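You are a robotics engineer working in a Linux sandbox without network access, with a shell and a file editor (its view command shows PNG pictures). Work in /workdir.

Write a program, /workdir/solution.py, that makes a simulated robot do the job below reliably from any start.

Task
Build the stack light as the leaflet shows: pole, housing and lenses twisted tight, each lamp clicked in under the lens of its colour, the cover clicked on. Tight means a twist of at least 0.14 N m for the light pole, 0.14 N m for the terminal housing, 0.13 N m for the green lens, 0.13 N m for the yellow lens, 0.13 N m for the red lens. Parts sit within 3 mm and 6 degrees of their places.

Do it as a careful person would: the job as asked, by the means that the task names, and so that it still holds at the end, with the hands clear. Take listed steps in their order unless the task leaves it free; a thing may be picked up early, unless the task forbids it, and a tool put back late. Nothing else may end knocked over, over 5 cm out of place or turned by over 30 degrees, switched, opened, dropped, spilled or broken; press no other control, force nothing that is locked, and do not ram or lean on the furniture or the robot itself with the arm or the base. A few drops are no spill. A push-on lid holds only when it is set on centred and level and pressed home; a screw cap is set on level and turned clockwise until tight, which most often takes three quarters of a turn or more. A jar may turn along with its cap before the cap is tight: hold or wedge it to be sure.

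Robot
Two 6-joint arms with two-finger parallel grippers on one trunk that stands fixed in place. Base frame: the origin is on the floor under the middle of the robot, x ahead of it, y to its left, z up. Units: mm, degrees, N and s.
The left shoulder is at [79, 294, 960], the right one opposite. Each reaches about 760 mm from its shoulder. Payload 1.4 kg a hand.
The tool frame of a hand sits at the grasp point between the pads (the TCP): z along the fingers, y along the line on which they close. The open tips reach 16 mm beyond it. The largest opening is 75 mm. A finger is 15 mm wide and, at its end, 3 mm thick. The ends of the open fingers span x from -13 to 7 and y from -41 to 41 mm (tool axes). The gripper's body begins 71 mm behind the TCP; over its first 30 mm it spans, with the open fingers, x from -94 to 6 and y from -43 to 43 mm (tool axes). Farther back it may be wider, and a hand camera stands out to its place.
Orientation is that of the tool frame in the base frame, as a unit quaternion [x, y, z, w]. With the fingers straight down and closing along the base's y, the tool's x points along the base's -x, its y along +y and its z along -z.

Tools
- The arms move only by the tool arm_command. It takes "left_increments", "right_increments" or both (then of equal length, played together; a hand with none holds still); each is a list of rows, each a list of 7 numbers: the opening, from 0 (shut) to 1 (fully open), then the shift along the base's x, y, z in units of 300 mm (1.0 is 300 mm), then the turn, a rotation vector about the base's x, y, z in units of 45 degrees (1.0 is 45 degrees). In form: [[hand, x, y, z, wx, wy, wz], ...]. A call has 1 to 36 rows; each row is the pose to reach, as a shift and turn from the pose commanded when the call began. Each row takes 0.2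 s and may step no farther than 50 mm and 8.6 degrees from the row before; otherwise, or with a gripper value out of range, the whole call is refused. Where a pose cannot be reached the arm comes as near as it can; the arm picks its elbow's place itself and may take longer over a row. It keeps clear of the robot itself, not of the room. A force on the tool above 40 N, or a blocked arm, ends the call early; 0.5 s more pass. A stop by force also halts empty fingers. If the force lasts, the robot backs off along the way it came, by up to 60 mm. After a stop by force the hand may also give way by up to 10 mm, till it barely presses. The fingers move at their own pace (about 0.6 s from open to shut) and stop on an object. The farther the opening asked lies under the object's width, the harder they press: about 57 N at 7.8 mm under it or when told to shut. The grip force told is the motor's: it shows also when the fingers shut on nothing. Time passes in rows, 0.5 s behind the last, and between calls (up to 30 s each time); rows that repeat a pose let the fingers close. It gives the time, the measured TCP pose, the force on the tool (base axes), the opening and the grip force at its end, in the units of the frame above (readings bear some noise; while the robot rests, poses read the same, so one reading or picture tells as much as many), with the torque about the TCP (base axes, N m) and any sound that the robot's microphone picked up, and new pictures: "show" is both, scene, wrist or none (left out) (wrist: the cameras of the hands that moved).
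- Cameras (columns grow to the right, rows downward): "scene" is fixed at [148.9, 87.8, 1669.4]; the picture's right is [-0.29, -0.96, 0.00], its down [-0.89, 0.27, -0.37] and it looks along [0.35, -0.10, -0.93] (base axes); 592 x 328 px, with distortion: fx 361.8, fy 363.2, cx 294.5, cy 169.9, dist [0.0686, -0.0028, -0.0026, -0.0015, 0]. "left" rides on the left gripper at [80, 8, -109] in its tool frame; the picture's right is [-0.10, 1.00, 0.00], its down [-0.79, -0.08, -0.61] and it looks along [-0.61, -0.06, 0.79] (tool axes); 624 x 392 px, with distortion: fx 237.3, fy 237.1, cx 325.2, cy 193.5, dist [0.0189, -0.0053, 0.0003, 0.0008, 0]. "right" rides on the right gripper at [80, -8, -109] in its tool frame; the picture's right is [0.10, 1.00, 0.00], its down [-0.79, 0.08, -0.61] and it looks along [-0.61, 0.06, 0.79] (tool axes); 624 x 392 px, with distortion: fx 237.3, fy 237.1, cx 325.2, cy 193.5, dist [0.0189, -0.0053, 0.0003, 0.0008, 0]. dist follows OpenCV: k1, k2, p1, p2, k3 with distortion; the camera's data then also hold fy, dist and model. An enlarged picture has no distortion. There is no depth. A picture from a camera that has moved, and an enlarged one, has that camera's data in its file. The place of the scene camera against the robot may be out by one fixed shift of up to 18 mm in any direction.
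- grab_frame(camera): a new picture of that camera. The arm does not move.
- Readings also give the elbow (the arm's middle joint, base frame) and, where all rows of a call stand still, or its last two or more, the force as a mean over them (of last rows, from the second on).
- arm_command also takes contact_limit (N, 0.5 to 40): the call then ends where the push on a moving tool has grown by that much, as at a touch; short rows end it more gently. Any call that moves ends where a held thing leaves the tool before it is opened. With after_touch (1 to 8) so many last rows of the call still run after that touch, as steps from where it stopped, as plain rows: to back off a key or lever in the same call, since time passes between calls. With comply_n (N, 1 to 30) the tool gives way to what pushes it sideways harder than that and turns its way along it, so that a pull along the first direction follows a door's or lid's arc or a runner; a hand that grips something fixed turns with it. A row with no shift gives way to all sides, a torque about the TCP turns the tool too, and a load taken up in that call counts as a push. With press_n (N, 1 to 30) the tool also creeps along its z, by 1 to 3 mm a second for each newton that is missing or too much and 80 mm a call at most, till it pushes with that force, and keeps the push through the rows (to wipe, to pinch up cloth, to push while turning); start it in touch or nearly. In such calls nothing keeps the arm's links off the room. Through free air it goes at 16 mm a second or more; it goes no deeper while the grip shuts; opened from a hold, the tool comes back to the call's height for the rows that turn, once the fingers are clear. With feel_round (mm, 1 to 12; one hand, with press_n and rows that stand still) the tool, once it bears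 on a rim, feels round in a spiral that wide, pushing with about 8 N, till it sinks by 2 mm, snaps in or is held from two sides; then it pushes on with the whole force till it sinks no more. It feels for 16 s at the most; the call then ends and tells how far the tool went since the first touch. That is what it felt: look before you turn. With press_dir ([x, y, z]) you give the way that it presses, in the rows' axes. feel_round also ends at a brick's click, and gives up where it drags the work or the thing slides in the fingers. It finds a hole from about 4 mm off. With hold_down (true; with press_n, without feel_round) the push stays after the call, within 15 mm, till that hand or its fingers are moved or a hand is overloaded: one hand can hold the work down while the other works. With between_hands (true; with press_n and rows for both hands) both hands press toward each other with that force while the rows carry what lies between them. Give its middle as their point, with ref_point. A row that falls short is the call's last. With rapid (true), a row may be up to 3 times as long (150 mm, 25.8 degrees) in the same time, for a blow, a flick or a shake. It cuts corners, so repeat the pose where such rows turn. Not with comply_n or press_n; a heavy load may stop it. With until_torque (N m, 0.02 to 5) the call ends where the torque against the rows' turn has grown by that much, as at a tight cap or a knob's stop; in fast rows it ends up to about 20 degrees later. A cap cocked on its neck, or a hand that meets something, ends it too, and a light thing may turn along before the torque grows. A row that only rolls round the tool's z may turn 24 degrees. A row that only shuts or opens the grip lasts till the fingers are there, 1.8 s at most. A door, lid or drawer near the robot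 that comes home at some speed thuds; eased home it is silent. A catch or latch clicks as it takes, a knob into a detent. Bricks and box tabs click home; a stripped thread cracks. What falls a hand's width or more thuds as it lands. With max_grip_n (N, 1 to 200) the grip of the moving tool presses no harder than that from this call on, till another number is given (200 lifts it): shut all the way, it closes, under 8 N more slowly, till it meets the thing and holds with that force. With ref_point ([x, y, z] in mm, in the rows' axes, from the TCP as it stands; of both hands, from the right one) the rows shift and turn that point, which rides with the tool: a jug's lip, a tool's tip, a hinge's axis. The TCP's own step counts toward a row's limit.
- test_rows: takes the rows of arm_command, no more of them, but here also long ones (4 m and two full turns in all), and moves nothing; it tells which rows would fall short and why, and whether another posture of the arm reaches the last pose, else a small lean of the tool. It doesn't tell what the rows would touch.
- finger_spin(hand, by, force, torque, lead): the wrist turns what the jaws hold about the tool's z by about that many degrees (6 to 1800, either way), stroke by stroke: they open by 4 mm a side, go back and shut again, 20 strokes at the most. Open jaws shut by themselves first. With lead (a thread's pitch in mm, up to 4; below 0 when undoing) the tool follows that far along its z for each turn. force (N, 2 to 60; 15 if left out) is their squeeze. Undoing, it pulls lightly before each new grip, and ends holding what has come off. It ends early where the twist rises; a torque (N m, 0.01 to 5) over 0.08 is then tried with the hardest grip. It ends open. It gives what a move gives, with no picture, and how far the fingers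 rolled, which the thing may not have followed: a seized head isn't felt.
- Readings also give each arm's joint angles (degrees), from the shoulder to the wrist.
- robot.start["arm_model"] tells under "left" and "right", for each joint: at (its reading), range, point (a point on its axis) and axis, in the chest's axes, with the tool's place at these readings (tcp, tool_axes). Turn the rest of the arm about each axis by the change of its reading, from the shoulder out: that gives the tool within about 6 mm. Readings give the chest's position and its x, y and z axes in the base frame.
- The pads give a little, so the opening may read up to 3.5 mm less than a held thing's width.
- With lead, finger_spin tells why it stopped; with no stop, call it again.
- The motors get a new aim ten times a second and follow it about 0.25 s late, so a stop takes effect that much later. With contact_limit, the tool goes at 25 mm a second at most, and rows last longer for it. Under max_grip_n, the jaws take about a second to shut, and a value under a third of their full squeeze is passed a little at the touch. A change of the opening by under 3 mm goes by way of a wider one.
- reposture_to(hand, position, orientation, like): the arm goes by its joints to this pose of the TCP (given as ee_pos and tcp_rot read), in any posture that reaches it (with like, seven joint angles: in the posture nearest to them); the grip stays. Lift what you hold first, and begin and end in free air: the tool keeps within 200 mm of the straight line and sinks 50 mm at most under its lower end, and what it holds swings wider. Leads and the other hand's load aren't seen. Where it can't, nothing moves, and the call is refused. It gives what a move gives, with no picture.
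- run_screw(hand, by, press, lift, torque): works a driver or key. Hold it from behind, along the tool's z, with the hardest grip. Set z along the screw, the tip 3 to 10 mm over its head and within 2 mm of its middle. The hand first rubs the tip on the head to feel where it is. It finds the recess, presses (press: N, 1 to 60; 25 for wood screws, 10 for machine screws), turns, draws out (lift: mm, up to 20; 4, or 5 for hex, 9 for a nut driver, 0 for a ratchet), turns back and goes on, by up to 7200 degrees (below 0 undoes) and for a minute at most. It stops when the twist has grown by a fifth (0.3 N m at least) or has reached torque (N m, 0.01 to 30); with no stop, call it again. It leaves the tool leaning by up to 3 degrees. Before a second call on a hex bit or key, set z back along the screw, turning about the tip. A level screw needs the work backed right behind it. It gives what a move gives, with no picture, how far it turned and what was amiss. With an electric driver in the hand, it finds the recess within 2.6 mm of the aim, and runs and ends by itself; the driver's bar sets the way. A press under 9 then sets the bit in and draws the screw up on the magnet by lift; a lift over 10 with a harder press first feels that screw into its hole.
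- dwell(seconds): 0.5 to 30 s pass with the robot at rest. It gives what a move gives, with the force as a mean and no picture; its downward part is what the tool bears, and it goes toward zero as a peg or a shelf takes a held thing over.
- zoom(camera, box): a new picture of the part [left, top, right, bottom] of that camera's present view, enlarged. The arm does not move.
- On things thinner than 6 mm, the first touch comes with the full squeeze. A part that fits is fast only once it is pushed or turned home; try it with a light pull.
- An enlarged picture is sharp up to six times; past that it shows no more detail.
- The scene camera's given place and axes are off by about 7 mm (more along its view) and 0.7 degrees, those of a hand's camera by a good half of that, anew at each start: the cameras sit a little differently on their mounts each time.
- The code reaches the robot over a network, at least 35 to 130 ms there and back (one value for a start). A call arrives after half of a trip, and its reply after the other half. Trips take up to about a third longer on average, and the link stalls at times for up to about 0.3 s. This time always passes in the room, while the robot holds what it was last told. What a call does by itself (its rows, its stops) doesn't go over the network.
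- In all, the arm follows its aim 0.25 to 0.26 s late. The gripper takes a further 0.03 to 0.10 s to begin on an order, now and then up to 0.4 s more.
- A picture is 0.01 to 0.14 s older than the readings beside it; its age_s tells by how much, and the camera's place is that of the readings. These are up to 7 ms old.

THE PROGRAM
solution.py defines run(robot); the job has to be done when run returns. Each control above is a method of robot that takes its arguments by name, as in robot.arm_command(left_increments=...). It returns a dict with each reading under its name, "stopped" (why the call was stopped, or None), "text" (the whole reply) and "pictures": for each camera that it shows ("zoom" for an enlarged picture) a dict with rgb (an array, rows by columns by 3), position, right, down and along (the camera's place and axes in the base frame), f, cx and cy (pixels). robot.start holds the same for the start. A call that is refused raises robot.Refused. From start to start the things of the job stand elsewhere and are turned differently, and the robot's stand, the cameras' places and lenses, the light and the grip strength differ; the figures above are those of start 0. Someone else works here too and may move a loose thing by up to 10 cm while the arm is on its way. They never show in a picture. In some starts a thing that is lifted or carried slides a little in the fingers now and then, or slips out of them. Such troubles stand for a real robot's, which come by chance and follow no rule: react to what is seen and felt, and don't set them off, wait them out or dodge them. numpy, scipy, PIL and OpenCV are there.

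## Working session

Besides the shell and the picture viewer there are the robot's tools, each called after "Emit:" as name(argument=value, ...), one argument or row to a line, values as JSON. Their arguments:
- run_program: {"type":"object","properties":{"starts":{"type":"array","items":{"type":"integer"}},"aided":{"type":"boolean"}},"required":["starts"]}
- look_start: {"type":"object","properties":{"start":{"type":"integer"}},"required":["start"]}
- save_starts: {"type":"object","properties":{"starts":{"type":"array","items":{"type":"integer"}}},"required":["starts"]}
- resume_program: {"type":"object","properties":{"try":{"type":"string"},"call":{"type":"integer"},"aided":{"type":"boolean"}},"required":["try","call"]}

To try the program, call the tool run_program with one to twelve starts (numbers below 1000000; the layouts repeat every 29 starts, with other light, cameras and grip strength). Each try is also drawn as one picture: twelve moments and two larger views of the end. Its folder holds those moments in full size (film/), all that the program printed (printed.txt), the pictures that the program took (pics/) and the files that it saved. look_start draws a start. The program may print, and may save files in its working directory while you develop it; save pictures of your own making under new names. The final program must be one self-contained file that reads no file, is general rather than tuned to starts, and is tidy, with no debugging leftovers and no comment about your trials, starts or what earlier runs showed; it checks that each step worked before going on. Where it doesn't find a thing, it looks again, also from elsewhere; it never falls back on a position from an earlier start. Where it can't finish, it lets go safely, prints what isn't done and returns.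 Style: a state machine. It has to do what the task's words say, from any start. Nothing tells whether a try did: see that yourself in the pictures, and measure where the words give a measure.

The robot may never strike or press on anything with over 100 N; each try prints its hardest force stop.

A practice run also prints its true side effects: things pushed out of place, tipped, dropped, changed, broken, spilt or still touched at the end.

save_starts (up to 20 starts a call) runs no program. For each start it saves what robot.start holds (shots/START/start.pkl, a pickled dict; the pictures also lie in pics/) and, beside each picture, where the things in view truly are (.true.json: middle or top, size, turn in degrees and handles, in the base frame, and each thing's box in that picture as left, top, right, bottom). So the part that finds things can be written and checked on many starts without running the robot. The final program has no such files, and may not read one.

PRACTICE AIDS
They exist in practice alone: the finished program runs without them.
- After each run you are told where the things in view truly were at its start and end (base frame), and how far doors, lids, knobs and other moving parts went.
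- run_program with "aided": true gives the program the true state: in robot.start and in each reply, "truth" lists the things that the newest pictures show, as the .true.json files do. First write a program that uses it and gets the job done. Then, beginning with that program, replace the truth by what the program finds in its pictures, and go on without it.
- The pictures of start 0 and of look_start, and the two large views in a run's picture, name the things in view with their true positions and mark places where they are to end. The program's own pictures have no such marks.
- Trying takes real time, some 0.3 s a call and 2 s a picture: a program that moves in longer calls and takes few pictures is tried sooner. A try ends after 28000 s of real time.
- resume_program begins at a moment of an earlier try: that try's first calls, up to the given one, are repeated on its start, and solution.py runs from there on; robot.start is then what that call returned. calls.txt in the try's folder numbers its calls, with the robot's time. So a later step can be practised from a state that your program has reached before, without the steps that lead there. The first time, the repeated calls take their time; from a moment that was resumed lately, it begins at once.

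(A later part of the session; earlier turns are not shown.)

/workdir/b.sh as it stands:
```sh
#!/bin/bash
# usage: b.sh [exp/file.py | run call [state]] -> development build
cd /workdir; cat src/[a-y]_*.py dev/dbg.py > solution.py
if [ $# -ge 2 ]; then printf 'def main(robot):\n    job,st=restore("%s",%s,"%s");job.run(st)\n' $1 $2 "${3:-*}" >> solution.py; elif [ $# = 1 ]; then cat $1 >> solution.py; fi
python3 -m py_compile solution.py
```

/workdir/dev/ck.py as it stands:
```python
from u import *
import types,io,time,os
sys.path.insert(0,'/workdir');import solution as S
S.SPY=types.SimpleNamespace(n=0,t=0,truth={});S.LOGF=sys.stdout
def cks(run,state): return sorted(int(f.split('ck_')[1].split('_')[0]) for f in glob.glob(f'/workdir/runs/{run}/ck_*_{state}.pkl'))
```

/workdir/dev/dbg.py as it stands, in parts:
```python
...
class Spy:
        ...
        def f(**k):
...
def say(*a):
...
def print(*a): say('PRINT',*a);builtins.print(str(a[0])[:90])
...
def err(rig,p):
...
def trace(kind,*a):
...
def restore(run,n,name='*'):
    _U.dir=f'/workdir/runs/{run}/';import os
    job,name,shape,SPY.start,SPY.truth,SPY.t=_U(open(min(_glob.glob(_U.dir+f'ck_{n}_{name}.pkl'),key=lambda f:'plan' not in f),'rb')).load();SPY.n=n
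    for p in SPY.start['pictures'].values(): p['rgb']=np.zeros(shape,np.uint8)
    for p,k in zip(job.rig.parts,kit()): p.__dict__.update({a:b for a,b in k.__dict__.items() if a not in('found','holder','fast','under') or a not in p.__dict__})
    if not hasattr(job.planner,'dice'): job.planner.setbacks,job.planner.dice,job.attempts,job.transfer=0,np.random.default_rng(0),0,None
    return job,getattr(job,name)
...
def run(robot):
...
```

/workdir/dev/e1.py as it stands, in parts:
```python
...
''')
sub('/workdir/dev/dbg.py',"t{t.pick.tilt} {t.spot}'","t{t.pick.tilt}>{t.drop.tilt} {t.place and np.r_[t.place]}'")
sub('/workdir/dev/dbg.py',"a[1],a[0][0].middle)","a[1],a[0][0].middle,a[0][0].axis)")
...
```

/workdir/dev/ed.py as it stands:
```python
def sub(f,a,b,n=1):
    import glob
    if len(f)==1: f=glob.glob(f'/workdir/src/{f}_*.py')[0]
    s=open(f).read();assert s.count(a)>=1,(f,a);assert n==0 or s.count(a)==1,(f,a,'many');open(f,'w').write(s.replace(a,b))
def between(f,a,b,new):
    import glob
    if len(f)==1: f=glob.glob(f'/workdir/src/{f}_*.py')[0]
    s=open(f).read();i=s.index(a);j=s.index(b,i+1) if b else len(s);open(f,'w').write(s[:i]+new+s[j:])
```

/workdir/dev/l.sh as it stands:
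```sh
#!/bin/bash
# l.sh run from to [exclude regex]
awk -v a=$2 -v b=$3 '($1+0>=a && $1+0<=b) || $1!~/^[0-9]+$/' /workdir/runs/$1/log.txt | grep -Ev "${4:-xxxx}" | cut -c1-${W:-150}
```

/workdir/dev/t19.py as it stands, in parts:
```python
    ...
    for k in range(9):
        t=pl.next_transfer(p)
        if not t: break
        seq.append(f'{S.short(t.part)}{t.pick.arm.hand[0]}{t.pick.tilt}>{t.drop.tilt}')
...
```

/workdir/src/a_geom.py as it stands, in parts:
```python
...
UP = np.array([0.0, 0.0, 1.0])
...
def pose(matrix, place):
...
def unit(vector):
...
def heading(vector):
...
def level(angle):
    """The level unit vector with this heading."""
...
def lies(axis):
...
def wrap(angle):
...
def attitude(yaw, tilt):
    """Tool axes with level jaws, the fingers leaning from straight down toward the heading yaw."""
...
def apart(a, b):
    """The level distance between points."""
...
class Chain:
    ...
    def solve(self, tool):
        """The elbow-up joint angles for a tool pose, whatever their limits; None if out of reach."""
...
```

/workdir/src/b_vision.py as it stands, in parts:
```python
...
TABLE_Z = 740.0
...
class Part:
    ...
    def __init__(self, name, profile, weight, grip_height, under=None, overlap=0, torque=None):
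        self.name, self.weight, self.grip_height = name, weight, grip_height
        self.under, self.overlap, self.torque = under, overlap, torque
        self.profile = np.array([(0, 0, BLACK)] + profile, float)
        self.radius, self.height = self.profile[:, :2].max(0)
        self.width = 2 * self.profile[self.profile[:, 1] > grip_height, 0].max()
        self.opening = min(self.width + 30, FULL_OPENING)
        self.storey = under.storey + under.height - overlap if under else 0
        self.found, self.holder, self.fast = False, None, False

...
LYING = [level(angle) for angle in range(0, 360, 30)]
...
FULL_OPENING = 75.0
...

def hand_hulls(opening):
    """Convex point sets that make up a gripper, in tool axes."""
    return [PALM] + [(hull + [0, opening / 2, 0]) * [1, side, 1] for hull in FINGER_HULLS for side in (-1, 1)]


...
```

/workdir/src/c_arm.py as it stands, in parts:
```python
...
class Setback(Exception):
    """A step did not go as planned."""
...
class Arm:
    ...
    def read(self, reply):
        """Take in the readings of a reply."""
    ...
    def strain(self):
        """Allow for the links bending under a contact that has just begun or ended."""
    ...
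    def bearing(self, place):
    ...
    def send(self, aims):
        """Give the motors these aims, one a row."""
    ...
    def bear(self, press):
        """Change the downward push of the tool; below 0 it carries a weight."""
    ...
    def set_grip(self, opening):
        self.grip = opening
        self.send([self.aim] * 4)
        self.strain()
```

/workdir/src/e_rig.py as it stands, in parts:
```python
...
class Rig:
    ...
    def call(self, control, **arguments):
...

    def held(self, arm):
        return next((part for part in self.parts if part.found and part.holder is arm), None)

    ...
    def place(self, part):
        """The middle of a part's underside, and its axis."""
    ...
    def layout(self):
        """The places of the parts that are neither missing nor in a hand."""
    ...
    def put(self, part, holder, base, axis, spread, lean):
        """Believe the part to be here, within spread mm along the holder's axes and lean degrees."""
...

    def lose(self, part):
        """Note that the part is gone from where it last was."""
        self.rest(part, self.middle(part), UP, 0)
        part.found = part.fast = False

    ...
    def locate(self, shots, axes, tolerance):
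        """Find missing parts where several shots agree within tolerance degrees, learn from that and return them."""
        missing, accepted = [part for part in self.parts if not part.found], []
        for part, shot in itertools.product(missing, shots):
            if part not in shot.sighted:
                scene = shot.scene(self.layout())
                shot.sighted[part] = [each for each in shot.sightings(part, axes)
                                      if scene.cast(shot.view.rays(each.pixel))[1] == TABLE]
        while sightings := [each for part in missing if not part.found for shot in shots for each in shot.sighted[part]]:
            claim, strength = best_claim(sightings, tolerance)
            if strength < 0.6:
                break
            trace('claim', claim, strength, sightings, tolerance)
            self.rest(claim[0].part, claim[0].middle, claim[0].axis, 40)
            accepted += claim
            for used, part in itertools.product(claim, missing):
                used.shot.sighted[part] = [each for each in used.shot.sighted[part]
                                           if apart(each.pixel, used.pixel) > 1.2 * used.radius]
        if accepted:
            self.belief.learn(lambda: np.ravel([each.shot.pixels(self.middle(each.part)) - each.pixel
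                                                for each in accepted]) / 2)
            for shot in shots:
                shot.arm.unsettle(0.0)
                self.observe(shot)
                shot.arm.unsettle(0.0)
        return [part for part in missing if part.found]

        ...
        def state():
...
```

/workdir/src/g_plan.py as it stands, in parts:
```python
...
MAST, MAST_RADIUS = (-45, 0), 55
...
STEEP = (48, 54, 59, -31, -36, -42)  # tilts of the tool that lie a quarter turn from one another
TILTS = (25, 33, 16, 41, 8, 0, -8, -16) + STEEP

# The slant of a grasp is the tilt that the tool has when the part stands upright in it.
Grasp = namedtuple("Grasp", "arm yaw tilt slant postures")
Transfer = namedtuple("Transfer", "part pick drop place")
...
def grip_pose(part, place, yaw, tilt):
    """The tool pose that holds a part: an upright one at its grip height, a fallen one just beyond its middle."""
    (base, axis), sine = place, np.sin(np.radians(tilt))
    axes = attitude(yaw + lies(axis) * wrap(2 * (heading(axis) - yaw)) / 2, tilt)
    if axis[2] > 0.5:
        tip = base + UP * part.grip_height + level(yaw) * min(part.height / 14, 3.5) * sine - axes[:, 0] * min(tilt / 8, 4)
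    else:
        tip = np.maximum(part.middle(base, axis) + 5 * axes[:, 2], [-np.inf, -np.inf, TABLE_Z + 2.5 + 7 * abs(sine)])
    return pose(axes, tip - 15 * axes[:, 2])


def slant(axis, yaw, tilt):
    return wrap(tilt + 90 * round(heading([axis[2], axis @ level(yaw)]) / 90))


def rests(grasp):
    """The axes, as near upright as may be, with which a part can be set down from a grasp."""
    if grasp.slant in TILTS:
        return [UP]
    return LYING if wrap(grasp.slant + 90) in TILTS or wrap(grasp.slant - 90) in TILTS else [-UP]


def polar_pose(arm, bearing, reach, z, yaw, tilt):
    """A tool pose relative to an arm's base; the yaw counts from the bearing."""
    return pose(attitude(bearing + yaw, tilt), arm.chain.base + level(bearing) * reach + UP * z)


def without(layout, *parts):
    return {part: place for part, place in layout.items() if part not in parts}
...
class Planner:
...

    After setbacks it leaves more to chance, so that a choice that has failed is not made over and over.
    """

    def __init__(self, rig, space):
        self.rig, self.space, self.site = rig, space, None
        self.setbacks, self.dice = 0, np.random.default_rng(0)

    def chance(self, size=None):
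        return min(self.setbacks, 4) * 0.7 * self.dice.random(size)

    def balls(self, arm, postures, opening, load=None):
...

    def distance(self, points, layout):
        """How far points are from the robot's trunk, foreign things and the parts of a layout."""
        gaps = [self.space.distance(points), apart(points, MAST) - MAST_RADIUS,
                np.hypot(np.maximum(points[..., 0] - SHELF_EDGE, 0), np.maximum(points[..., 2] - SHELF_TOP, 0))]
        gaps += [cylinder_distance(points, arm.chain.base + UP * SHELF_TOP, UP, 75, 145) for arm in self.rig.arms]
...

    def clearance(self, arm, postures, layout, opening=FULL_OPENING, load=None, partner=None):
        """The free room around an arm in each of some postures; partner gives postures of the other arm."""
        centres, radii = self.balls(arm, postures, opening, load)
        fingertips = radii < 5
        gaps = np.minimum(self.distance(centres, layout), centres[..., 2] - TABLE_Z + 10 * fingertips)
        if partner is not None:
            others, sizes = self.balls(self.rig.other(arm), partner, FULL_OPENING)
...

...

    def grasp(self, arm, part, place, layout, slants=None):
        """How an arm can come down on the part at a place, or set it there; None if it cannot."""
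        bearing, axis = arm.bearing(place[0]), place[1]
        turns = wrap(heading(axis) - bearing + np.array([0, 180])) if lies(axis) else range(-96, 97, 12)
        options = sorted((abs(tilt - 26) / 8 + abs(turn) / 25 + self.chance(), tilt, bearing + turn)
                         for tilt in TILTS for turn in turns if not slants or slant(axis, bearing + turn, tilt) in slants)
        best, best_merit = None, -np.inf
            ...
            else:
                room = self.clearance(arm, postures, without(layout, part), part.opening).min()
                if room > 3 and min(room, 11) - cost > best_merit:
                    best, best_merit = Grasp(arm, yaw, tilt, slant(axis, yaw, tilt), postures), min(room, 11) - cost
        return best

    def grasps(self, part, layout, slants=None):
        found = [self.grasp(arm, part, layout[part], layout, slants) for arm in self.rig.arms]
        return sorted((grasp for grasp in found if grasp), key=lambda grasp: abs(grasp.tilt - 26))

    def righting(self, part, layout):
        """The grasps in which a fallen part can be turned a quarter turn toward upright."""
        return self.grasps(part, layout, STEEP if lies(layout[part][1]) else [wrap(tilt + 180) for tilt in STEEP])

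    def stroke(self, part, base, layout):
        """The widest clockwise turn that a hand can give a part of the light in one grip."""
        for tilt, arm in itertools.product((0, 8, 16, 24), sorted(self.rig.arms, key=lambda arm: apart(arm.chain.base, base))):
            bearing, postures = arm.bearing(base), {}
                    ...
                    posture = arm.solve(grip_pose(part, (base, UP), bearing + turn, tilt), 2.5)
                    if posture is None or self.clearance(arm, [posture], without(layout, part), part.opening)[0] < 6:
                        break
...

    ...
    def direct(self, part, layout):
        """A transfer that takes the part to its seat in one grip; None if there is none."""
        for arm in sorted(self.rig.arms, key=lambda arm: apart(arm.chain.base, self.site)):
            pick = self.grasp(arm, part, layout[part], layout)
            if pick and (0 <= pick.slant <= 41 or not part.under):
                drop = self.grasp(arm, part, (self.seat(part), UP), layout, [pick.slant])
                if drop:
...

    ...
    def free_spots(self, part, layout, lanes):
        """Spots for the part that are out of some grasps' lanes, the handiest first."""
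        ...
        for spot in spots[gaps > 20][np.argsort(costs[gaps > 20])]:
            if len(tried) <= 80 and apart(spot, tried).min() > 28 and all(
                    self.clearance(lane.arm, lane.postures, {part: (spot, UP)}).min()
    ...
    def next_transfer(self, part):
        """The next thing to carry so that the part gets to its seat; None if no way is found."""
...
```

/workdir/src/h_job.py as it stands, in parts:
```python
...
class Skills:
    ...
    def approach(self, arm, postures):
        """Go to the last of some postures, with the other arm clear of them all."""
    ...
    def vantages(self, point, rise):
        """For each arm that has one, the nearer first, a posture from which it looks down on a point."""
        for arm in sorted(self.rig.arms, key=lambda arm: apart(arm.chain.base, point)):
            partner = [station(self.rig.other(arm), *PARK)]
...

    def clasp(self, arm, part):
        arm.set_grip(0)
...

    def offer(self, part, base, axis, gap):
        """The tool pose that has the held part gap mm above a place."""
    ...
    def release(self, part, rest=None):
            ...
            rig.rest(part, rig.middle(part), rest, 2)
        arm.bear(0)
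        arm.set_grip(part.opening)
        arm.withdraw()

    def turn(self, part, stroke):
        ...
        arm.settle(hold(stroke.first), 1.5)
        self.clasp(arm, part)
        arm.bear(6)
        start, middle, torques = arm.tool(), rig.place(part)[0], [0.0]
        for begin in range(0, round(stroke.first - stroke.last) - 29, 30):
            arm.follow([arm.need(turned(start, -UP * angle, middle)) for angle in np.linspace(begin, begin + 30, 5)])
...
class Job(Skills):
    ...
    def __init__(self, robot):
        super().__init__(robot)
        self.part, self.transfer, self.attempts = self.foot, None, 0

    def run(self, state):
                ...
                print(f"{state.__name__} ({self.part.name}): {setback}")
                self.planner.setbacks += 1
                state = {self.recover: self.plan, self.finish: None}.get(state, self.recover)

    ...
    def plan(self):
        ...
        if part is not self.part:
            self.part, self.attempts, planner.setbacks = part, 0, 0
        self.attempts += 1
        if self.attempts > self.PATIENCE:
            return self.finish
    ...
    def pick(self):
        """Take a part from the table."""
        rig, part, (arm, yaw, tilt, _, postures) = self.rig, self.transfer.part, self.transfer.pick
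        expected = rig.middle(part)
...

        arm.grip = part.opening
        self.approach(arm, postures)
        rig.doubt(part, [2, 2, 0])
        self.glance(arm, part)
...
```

```bash
cd /workdir/dev; cat > e2.py <<'E'
from ed import *
sub('b','''        self.opening = min(self.width + 30, FULL_OPENING)
''','')
sub('b','''def hand_hulls(opening):''','''def opening_for(width):
    return min(width + 30, FULL_OPENING)


def hand_hulls(opening):''')
sub('g','''# The slant of a grasp is the tilt that the tool has when the part stands upright in it.
Grasp = namedtuple("Grasp", "arm yaw tilt slant postures")''','''ENDWISE = ("top to the right", "top to the left")

Grasp = namedtuple("Grasp", "arm yaw tilt slant width postures")''')
sub('g',' + STEEP\n\nENDWISE',' + STEEP\nENDWISE')
sub('g','wrap(2 * (heading(axis) - yaw)) / 2','wrap(4 * (heading(axis) - yaw)) / 4')
between('g','def slant(','def polar_pose','''def slant(axis, yaw, tilt):
    """How a grasp holds a part: by its ends, or so that the part is upright when the tool has the tilt returned."""
    if abs(axis @ level(yaw + 90)) > 0.5:
        return ENDWISE[int(axis @ level(yaw + 90) > 0)]
    return wrap(tilt + 90 * round(heading([axis[2], axis @ level(yaw)]) / 90))


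def rests(grasp):
    """The axes, as near upright as may be, with which a part can be set down from a grasp."""
    if grasp.slant in TILTS:
        return [UP]
    if grasp.slant in ENDWISE or wrap(grasp.slant + 90) in TILTS or wrap(grasp.slant - 90) in TILTS:
        return LYING
    return [-UP]


''')
sub('g','np.array([0, 180])','np.arange(0, 360, 90)')
sub('g','''                room = self.clearance(arm, postures, without(layout, part), part.opening).min()
                if room > 3 and min(room, 11) - cost > best_merit:
                    best, best_merit = Grasp(arm, yaw, tilt, slant(axis, yaw, tilt), postures), min(room, 11) - cost
''','''                endwise = slant(axis, yaw, tilt) in ENDWISE
                width = part.height if endwise else part.width
                room = self.clearance(arm, postures, without(layout, part), opening_for(width)).min()
                merit = min(room, 11) - cost - 6 * endwise
                if room > 3 and merit > best_merit:
                    best, best_merit = Grasp(arm, yaw, tilt, slant(axis, yaw, tilt), width, postures), merit
''')
sub('g','''        return self.grasps(part, layout, STEEP if lies(layout[part][1]) else [wrap(tilt + 180) for tilt in STEEP])
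''','''        slants = STEEP if lies(layout[part][1]) else [wrap(tilt + 180) for tilt in STEEP]
        return [grasp for wanted in slants for grasp in self.grasps(part, layout, wanted)]
''')
sub('g','def grasp(self, arm, part, place, layout, slants=None):','def grasp(self, arm, part, place, layout, wanted=None):')
sub('g','"""How an arm can come down on the part at a place, or set it there; None if it cannot."""','"""How an arm can come down on the part at a place, or set it there with a wanted slant; None if it cannot."""')
sub('g','if not slants or slant(axis, bearing + turn, tilt) in slants)','if wanted in (None, slant(axis, bearing + turn, tilt)))')
sub('g','''    def grasps(self, part, layout, slants=None):
        found = [self.grasp(arm, part, layout[part], layout, slants) for arm in self.rig.arms]
        return sorted((grasp for grasp in found if grasp), key=lambda grasp: abs(grasp.tilt - 26))''','''    def grasps(self, part, layout, wanted=None):
        found = [self.grasp(arm, part, layout[part], layout, wanted) for arm in self.rig.arms]
        return sorted(filter(None, found), key=lambda grasp: (grasp.slant in ENDWISE, abs(grasp.tilt - 26)))''')
sub('g','[pick.slant])','pick.slant)',0)
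sub('g','(0 <= pick.slant <= 41 or not part.under)','(pick.slant in range(42) or not part.under)')
sub('g','without(layout, part), part.opening)[0] < 6','without(layout, part), opening)[0] < 6')
sub('g','''        for tilt, arm in itertools.product((0, 8, 16, 24), sorted(self.rig.arms, key=lambda arm: apart(arm.chain.base, base))):''','''        opening = opening_for(part.width)
        for tilt, arm in itertools.product((0, 8, 16, 24), self.rig.nearest(base)):''')
sub('g','sorted(self.rig.arms, key=lambda arm: apart(arm.chain.base, self.site))','self.rig.nearest(self.site)')
sub('h','sorted(self.rig.arms, key=lambda arm: apart(arm.chain.base, point))','self.rig.nearest(point)')
sub('e','''    def held(self, arm):''','''    def nearest(self, point):
        """Both arms, first the one nearer to a point."""
        return sorted(self.arms, key=lambda arm: apart(arm.chain.base, point))

    def held(self, arm):''')
sub('g','if len(tried) <= 80 and apart','if apart')
sub('g','''        self.setbacks, self.dice = 0, np.random.default_rng(0)

    def chance(self, size=None):
        return min(self.setbacks, 4) * 0.7 * self.dice.random(size)
''','''        self.attempts, self.dice = 0, np.random.default_rng(0)

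    def daring(self):
        return min(max(self.attempts - 2, 0), 6) / 2

    def chance(self, size=None):
        return self.daring() * self.dice.random(size)
''')
sub('g','After setbacks it leaves more to chance, so that a choice that has failed is not made over and over.','The more attempts a part takes, the more it leaves to chance, so as not to make a failed choice over and over.')
sub('g','''    def distance(self, points, layout):
        """How far points are from the robot's trunk, foreign things and the parts of a layout."""
        gaps = [self.space.distance(points), apart(points, MAST) - MAST_RADIUS,
''','''    def distance(self, points, layout, tips):
        """How far points are from the table, the robot's trunk and all things; fingertips may come closer."""
        gaps = [points[..., 2] - TABLE_Z + 10 * tips, self.space.distance(points) + 4 * self.daring() * tips,
                apart(points, MAST) - MAST_RADIUS,
''')
sub('g','''        fingertips = radii < 5
        gaps = np.minimum(self.distance(centres, layout), centres[..., 2] - TABLE_Z + 10 * fingertips)
''','''        gaps = self.distance(centres, layout, radii < 5)
''')
sub('h','''                self.planner.setbacks += 1
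''','')
sub('h','self.part, self.transfer, self.attempts = self.foot, None, 0','self.part, self.transfer = self.foot, None')
sub('h','''            self.part, self.attempts, planner.setbacks = part, 0, 0
        self.attempts += 1
        if self.attempts >''','''            self.part, planner.attempts = part, 0
        planner.attempts += 1
        if planner.attempts >''')
between('h','    def clasp','    def offer','''    def clasp(self, arm, width):
        arm.set_grip(0)
        trace('clasp', arm.opening, width)
        if not -4 < arm.opening - width < 1:
            arm.set_grip(opening_for(width))
            raise Setback("the fingers missed the part")

''')
sub('h','''        arm.bear(0)
        arm.set_grip(part.opening)
''','''        arm.let_go()
''',0)
sub('h','''                arm.bear(0)
                arm.set_grip(min(arm.opening + 30, FULL_OPENING))
''','''                arm.let_go()
''')
sub('c','''        self.send([self.aim] * 4)
        self.strain()
''','''        self.send([self.aim] * 4)
        self.strain()

    def let_go(self):
        self.bear(0)
        self.set_grip(opening_for(self.opening))
''')
sub('h','''        self.clasp(arm, part)
        arm.bear(6)''','''        self.clasp(arm, part.width)
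        arm.bear(6)''')
sub('h','(arm, yaw, tilt, _, postures)','(arm, yaw, tilt, _, width, postures)')
sub('h','''        arm.grip = part.opening
        self.approach(arm, postures)
        rig.doubt''','''        arm.grip = opening_for(width)
        self.approach(arm, postures)
        rig.doubt''')
sub('h','arm.grip = part.opening','arm.grip = opening_for(part.width)')
sub('h','''        self.clasp(arm, part)
        rig.put(part, arm, *rig.place(part), [0.4, 0.25, 0.4], 0.5)
        rig.belief[part][[1, 4]] = 0
''','''        self.clasp(arm, width)
        rig.take(part, arm)
''')
sub('e','''    def lose(self, part):''','''    def take(self, part, arm):
        """Believe the part to be in a hand, whose jaws have centred and squared it."""
        tool = arm.tool()
        jaws, middle, axis = tool[:3, 1], self.middle(part), self.place(part)[1]
        axis = np.sign(axis @ jaws) * jaws if abs(axis @ jaws) > 0.5 else unit(axis - jaws * (axis @ jaws))
        middle -= jaws * (jaws @ (middle - tool[:3, 3]))
        self.put(part, arm, middle - axis * part.height / 2, axis, [0.4, 0.25, 0.4], 0.5)

    def lose(self, part):''')
sub('/workdir/dev/dbg.py',"job.planner.setbacks,","job.planner.attempts,")
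sub('/workdir/dev/t19.py',"""        t=pl.next_transfer(p)
        if not t: break""","""        pl.attempts+=1;t=pl.next_transfer(p)
        if not t: pl.attempts+=2;continue""")
E
python3 e2.py; ../b.sh; grep -n "\.opening" ../src/*.py | grep part\.; export OMP_NUM_THREADS=1 OPENBLAS_NUM_THREADS=1; timeout 550 python3 t19.py 0 150; cat lay2.py | head -20; ls ../shots | wc -l
```

```text
../src/g_plan.py:126:            room = self.clearance(arm, postures, layout, max(arm.opening, arm.grip), self.rig.held(arm), partner)
../src/g_plan.py:267:                    if self.clearance(lane.arm, lane.postures, {other: layout[other]}, part.opening).min() <= 3:
../src/h_job.py:386:            if self.planner.clearance(arm, [arm.posture()], rig.layout(), arm.opening, part)[0] < 20:
True 022_start8 514 y [602.  70.] [-44, -102] [588, 656] yl41>41 yr-36>54 yl25>25 0 free 150 254
True 022_start6 653 R [530.  43.] [-38, -102] [536, 582] Rl25>25 Rr54>-36 Rl25>25 0 free 135 258
True 022_start3 688 R [373. -65.] [-116, 158] [481, 392] Rl25>25 Rl-42>48 Rl25>25 0 free 61 168
True 022_start0 308 g [663.   1.] [-92, -145] [673, 674] gl48>33 gl48>-42 gl25>25 1 free 146 359
False 022_start4 406 G [736. -67.] flip [769, 715] 2  163 472
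False 022_start4 413 G [715. -96.] [163, 114] [765, 687] 1  162 469
False 022_start4 436 G [730. -23.] [179, 131] [743, 725] 1  133 448
False 022_start4 406 G [ 842. -102.] [-17, -58] [879, 807] 1  114 583
True 022_start3 224 H [327. 270.] flip [268, 630] Hl-36>54 Hl33>16 Hl25>25 Hl25>25 Hr33>33 Hl48>-42 Hl25>25 10 free 89 181
False 022_start2 571 r [ 737. -137.] [10, -36] [806, 697] 0  107 444
False 022_start4 406 G [717. -50.] [166, 117] [744, 703] 1  162 448
False 022_start0 558 r [633. 191.] [100, 49] [583, 755] 1  30 303
False 022_start2 372 G [751. -67.] flip [783, 729] 1  51 420
False 022_start0 308 g [709.  58.] [-178, 132] [693, 741] 1  72 384
False 022_start3 688 R [403.  58.] [-2, -84] [420, 496] 2 free 132 87
False 022_start0 565 r [628. 159.] [-107, -160] [585, 730] 1  58 295
False 022_start9 550 R [718. -86.] [-158, 153] [763, 692] 0  83 459
False 022_start4 413 G [745. -47.] [125, 78] [768, 731] 1  141 472
False 022_start6 557 r [288. 186.] [-110, 159] [255, 537] 2 free 68 65
[0.89 2.63 0.88] 133
import sys;sys.path.insert(0,'/workdir/dev')
from u import *
from lay import *
ims=[]
for s in range(29):
    P,O=layout(s);im=np.full((260,320,3),255,np.uint8)
    f=lambda p:(int(160-p[1]*.3),int(255-p[0]*.3))
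    for y in(300,-300):
        for r in(360,485): cv2.circle(im,f((60,y)),int(r*.3),(210,210,210))
        cv2.circle(im,f((60,y)),6,(0,0,0))
    for o in O:
        a=np.radians(o['yaw']);R=np.array([[np.cos(a),-np.sin(a)],[np.sin(a),np.cos(a)]]);sz=np.array([30,209] if 'post' in o['name'] else o['size'][:2])/2
        cv2.polylines(im,[np.array([f(o['centre'][:2]+R@(sz*k)) for k in([1,1],[1,-1],[-1,-1],[-1,1])])],True,(0,120,200))
    for n,t in P.items():
        c={'g':(0,160,0),'y':(220,180,0),'r':(220,0,0),'f':(0,0,0),'p':(150,150,150),'h':(0,0,200),'c':(160,0,160)}[n[0]]
        cv2.circle(im,f(t['centre']),int(t['size'][0]*.15+.5),c,-1)
    cv2.putText(im,str(s),(3,15),0,.5,(0,0,0));im[0]=0;im[:,0]=0;ims.append(im)
sheet(ims,6)
29
```

```bash
cd /workdir; sed -i 's/{other: layout\[other\]}, part.opening)/{other: layout[other]}, opening_for(lane.width))/' src/g_plan.py; cat > exp/x4.py <<'E'
def until(job,state,stop):
    while state and state not in stop:
        trace('state',job,state)
        try: state=state()
        except Setback as e: print(f'{state.__name__} (x): {e}');state=job.plan if state==job.recover else job.recover
def toss(job,part,lean):
    rig,pl=job.rig,job.planner;lay=rig.layout()
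    for sl in ((54,48,-36,-31) if lean>60 else (25,33,41,16,48)):
      for g in pl.grasps(part,lay,sl):
        for spot in pl.free_spots(part,lay,()):
            if pl.space.read(pl.space.margins,spot)<70: continue
            for turn in range(-90,91,30):
                q=g.arm.solve(pose(attitude(g.arm.bearing(spot)+turn,sl-np.sign(sl)*lean),spot+UP*85),3)
                if q is not None and pl.clearance(g.arm,[q],without(lay,part))[0]>10:
                    job.transfer=Transfer(part,g,g,(spot,UP));until(job,job.pick,[job.set_down,job.plan])
                    job.approach(g.arm,[q]);say('TOSS',part.name,rig.middle(part));g.arm.let_go();rig.lose(part);rig.call('dwell',seconds=2);say(err(rig,part))
                    until(job,job.search,[job.plan]);return
    say('no toss',part.name)
def main(robot):
    job,st=restore("022_start0",int(min(int(f.split('ck_')[1].split('_')[0]) for f in _glob.glob('/workdir/runs/022_start0/ck_*_pick.pkl'))),'pick');P=job.rig.parts
    for k,lean in((9,110),(1,35),(3,30),(4,60),(2,80)): toss(job,P[k],lean)
    job.run(job.plan)
E
./b.sh exp/x4.py; ls runs/022_start0/ck_*_pick.pkl | head -20 | xargs -n1 basename | tr '\n' ' '
```

```text
ck_158_pick.pkl ck_308_pick.pkl ck_30_pick.pkl ck_354_pick.pkl ck_440_pick.pkl ck_493_pick.pkl ck_558_pick.pkl ck_565_pick.pkl ck_611_pick.pkl ck_684_pick.pkl 
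```

Emit:
resume_program(
  try="022_start0",
  call=30,
  aided=true,
)

```text
start 0: the program ran to its end; ended at 4182 s after 2135 calls; force stops 0; side effects: light cover is still touched; picture: runs/025_start0/film.png
truly, at the start (base frame, mm): light foot middle [333.0, 150.0, 754.0], turned -127.0 degrees; light pole middle [416.0, 37.0, 769.0], turned 146.0 degrees; terminal housing middle [272.0, 39.0, 760.0], turned 48.0 degrees; green lamp insert middle [599.0, 5.0, 757.0], turned -161.0 degrees; green lens middle [633.0, -168.0, 766.0], turned -116.0 degrees; yellow lamp insert middle [511.0, 44.0, 757.0], turned 166.0 degrees; yellow lens middle [357.0, -22.0, 766.0], turned 17.0 degrees; red lamp insert middle [610.0, 109.0, 757.0], turned -72.0 degrees; red lens middle [522.0, -34.0, 766.0], turned -120.0 degrees; top cover middle [371.0, 268.0, 747.0], turned 165.0 degrees; guard post middle [222.0, 319.0, 755.0], turned -45.0 degrees; lamp holder middle [488.0, -113.0, 747.0], turned -45.0 degrees; stack light leaflet middle [719.0, 280.0, 873.0], turned -44.0 degrees
truly, at the end (base frame, mm): light foot middle [331.0, 150.0, 754.0], turned 69.0 degrees; terminal housing middle [331.0, 150.0, 830.0], turned -130.0 degrees; green lens middle [331.0, 150.0, 871.0], turned 93.0 degrees; yellow lens middle [331.0, 150.0, 917.0], turned -104.0 degrees; red lens middle [331.0, 150.0, 963.0], turned 157.0 degrees; top cover middle [327.0, 370.0, 1054.0], turned -71.0 degrees; guard post middle [222.0, 319.0, 755.0], turned -45.0 degrees; guard post middle [169.0, 363.0, 755.0], turned -45.0 degrees; lamp holder middle [489.0, -113.0, 747.0], turned -47.0 degrees
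set_down (light pole): no free way was found
pick (green lamp): the green lamp is gone from its place
pick (green lamp): the green lamp is gone from its place
pick (red lens): a pose was out of reach
pick (red lens): a pose was out of reach
pick (red lens): a pose was out of reach
pick (red lens): a pose was out of reach
pick (red lens): a pose was out of reach
pick (red lens): a pose was out of reach
pick (red lens): a pose was out of reach
pick (red lens): a pose was out of reach
set_on (top cover): it did not go onto its seat
set_on (top cover): it did not go onto its seat
set_on (top cover): it did not go onto its seat
set_on (top cover): it did not go onto its seat
set_on (top cover): it did not go onto its seat
set_on (top cover): it did not go onto its seat
set_down (top cover): a pose was out of reach
set_on (top cover): it did not go onto its seat
set_on (top cover): it did not go onto its seat
set_on (top cover): it did not go onto its seat
set_on (top cover): it did not go onto its seat
set_on (top cover): it did not go onto its seat
set_on (top cover): it did not go onto its seat
Not done: top cover
```

```bash
cd /workdir; W=210 dev/l.sh 025_start0 0 2000 ' obs |settle|pickmiss|gauge|trim|entered|turn|inhand|STATE (plan|search|recover|twist|press)' | sed -E 's/( [A-Za-z][0-4])+( |$)/ /g' | head -120
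```

```text
30 54s STATE pick P C left t48>48 [465. 270. 740.   0.   0.   1.] G5 
38 66s clasp 48.7 50.1
40 74s TOSS top cover [465.19 284.69 818.1 ]
43 79s C?[464.0, 242.0, 747.0]t180
47 87s claim C 2 1.64 [463.86 245.3  747.5 ] [0. 0. 1.]
50 91s identify [0.96 0.9  0.07 0.   0.   0.05 0.04 0.01 0.06 0.   0.01 0.   0.   0.02] [464.18 244.62 740.     0.    -0.     1.  ] 0.96
50 91s STATE pick P P left t25>25 [450.  15. 740.   0.   0.   1.] G5 C3t180
59 107s clasp 23.9 25.0
61 115s TOSS light pole [452.93  16.97 818.33]
64 120s P?[429.0, -7.0, 753.0]t90
68 134s claim P 2 1.0 [433.39  -1.56 752.5 ] [-0.5  -0.87  0.  ]
72 146s identify [0.02 0.04 0.01 0.01 0.61 0.01 0.   0.   0.01 0.01 0.96 0.   0.   0.  ] [447.95  19.26 752.5   -0.6   -0.81   0.  ] 0.96
72 146s STATE pick P g left t33>33 [495. 135. 740.   0.   0.   1.] P3t90 G5 C3t180
90 181s clasp 13.9 15.7
93 190s TOSS green lamp [497.3  135.73 808.93]
96 195s g?[482.0, 24.0, 748.0]t90
100 206s claim g 2 1.43 [482.31  25.46 747.85] [ 0.5  -0.87  0.  ]
104 215s identify [0.02 0.04 0.01 0.04 0.04 0.07 0.   0.03 0.01 0.01 0.47 0.79 0.79 0.  ] [478.89  43.06 747.85   0.31  -1.     0.  ] 0.79
104 215s no toss green lens
104 215s STATE pick P H left t54>54 [495. 135. 740.   0.   0.   1.] P4t90 g3t90 G5 C3t180
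112 230s clasp 49.0 50.1
114 239s TOSS terminal housing [494.56 135.24 817.82]
117 244s H?[477.0, 73.0, 760.0]t180
122 259s claim H 2 1.0 [480.82  76.66 760.  ] [0. 0. 1.]
126 270s identify [0.35 0.84 0.03 0.04 0.02 0.05 0.05 0.05 0.01 0.   0.03 0.06 0.07 0.01] [478.47  76.16 779.99  -0.    -0.    -1.  ] 0.88
126 270s STATE pick P P right t16>16 [ 450.  -179.5  752.5    0.     1.     0. ] P4t90 H3t180 g3t90 C3t180
135 290s clasp 23.6 25.0
136 293s STATE set_down P  P3t90 H3t180 g3t90 G5 C3t180
148 318s STATE pick P P left t48>-42 [375. 315. 740.   0.   0.   1.] P4t90 H4t180 g4t90 G5 C3t180
157 336s clasp 23.6 25.0
158 339s STATE set_down P  P5t91 H4t180 g4t90 G5 C3t180
158 339s PRINT set_down (light pole): no free way was found
158 339s STATE set_down P  P5t91 H4t180 g4t90 G5 C3t180
169 363s STATE pick P P left t25>25 None H4t180 g3t90 G5 C3t180
177 376s clasp 23.6 25.0
178 379s STATE set_on P  H4t180 g3t90 G5 C3t180
227 476s clasp 23.6 25.0
242 507s clasp 23.6 25.0
259 545s clasp 23.9 25.0
274 577s clasp 23.6 25.0
289 608s clasp 23.6 25.0
305 643s clasp 23.6 25.0
313 654s STATE pick H H left t48>-42 [430.    47.32 765.05  -0.5   -0.87   0.  ] H4t180 g3t90 G5 C3t180
322 671s clasp 48.4 50.1
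323 674s STATE set_down H  H4t180 g3t90 G5 C3t180
335 700s STATE pick H H right t48>-42 [225.  90. 740.   0.   0.   1.] H3t90 g3t90 G5 C3t180
347 724s clasp 48.7 50.1
348 727s STATE set_down H  H4t90 g3t90 G5 C3t180
359 748s STATE pick H H right t41>41 None g3t90 C3t180
369 769s clasp 48.7 50.1
370 772s STATE set_on H  g2t90 C3t180
422 889s clasp 48.7 50.1
438 924s clasp 48.4 50.1
454 958s clasp 48.7 50.1
469 990s clasp 48.7 50.1
484 1021s clasp 48.7 50.1
500 1056s clasp 48.4 50.1
509 1069s STATE pick g y left t25>25 [ 390. -120.  740.    0.    0.    1.] g2t90 C3t180
519 1087s clasp 13.9 15.7
520 1090s STATE set_down g  g2t90 C3t180
544 1136s STATE pick g g left t25>25 [441.5   30.28 747.85   0.5    0.87   0.  ] g3t90 G5 C3t180
553 1152s PRINT pick (green lamp): the green lamp is gone from its place
558 1166s claim g 2 1.37 [481.79  25.48 747.85] [ 0.5  -0.87  0.  ]
561 1170s identify [0.02 0.02 0.01 0.06 0.03 0.1  0.01 0.01 0.01 0.01 0.   0.69 0.69 0.02] [478.73  41.94 747.85   0.28  -1.     0.  ] 0.72
561 1170s STATE pick g g left t25>25 [441.5   30.28 747.85   0.5    0.87   0.  ] g2t90 C3t180
575 1204s PRINT pick (green lamp): the green lamp is gone from its place
580 1215s claim g 2 1.34 [481.4   25.69 747.85] [ 0.5  -0.87  0.  ]
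583 1218s identify [0.01 0.03 0.01 0.   0.03 0.06 0.01 0.01 0.02 0.02 0.04 0.73 0.75 0.02] [478.51  41.97 747.85   0.28  -0.99   0.  ] 0.73
583 1218s STATE pick g g left t25>25 [441.5   15.28 747.85   0.5    0.87   0.  ] g2t90 C3t180
595 1246s clasp 14.3 15.7
596 1249s STATE set_down g  g3t90 C3t180
609 1278s STATE pick g g left t-36>54 [450.  45. 740.   0.   0.   1.] g4t90 C3t180
618 1293s clasp 14.3 15.7
619 1296s STATE set_down g  g4t90 C3t180
630 1317s STATE pick g g left t33>33 None C3t180
639 1331s clasp 13.9 15.7
640 1334s STATE set_on g  C3t180
660 1373s REPLY ['heard: snap']
670 1383s STATE pick G G right t33>33 None C3t180
686 1423s clasp 48.7 50.1
687 1426s STATE set_on G  G6 C3t180
743 1555s clasp 48.4 50.1
754 1572s STATE pick y y left t25>25 None C3t180
767 1600s clasp 13.9 15.7
769 1604s STATE set_on y  C3t180
794 1650s REPLY ['heard: snap']
801 1657s STATE pick Y Y left t25>25 None C3t180
811 1676s clasp 48.7 50.1
812 1678s STATE set_on Y  C3t180
861 1782s clasp 48.7 50.1
871 1796s STATE pick r r left t33>33 None C3t180
882 1821s clasp 13.9 15.7
883 1823s STATE set_on r  r5 C3t180
899 1847s REPLY ['heard: snap']
906 1854s STATE pick R R left t25>25 None C3t180
907 1858s REPLY ['left hand out of reach, approached as far as the arm can: row 17 (row 17: the arm would meet the other arm; short by 4.0 mm and 0.0 degrees)']
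908 1859s PRINT pick (red lens): a pose was out of reach
908 1859s STATE pick R R left t25>25 None C3t180
909 1860s REPLY ['left hand out of reach, approached as far as the arm can: row 1 (row 1: the arm would meet the other arm; short by 3.0 mm and 0.0 degrees)']
910 1861s PRINT pick (red lens): a pose was out of reach
910 1861s STATE pick R R left t25>25 None C3t180
911 1862s REPLY ['left hand out of reach, approached as far as the arm can: row 2 (row 2: the arm would meet the other arm; short by 11.0 mm and 2.0 degrees)']
912 1863s PRINT pick (red lens): a pose was out of reach
912 1863s STATE pick R R left t25>25 None C3t180
913 1864s REPLY ['right hand out of reach, approached as far as the arm can: row 2 (row 2: the arm would meet the other arm; short by 4.0 mm and 1.0 degrees)']
914 1865s PRINT pick (red lens): a pose was out of reach
914 1865s STATE pick R R left t25>25 None C3t180
915 1866s REPLY ['left hand out of reach, approached as far as the arm can: row 1 (row 1: the arm would meet the other arm; short by 6.0 mm and 1.0 degrees)']
916 1866s PRINT pick (red lens): a pose was out of reach
916 1866s STATE pick R R left t25>25 None C3t180
917 1867s REPLY ['left hand out of reach, approached as far as the arm can: row 1 (row 1: the arm would meet the other arm; short by 6.0 mm and 1.0 degrees)']
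918 1868s PRINT pick (red lens): a pose was out of reach
918 1868s STATE pick R R left t25>25 None C3t180
919 1869s REPLY ['left hand out of reach, approached as far as the arm can: row 1 (row 1: the arm would meet the other arm; short by 4.0 mm and 1.0 degrees)']
920 1870s PRINT pick (red lens): a pose was out of reach
920 1870s STATE pick R R left t25>25 None C3t180
921 1871s REPLY ['left hand out of reach, approached as far as the arm can: row 1 (row 1: the arm would meet the other arm; short by 6.0 mm and 1.0 degrees)']
922 1871s PRINT pick (red lens): a pose was out of reach
922 1871s STATE pick R R left t33>33 None C3t180
930 1881s clasp 48.4 50.1
```

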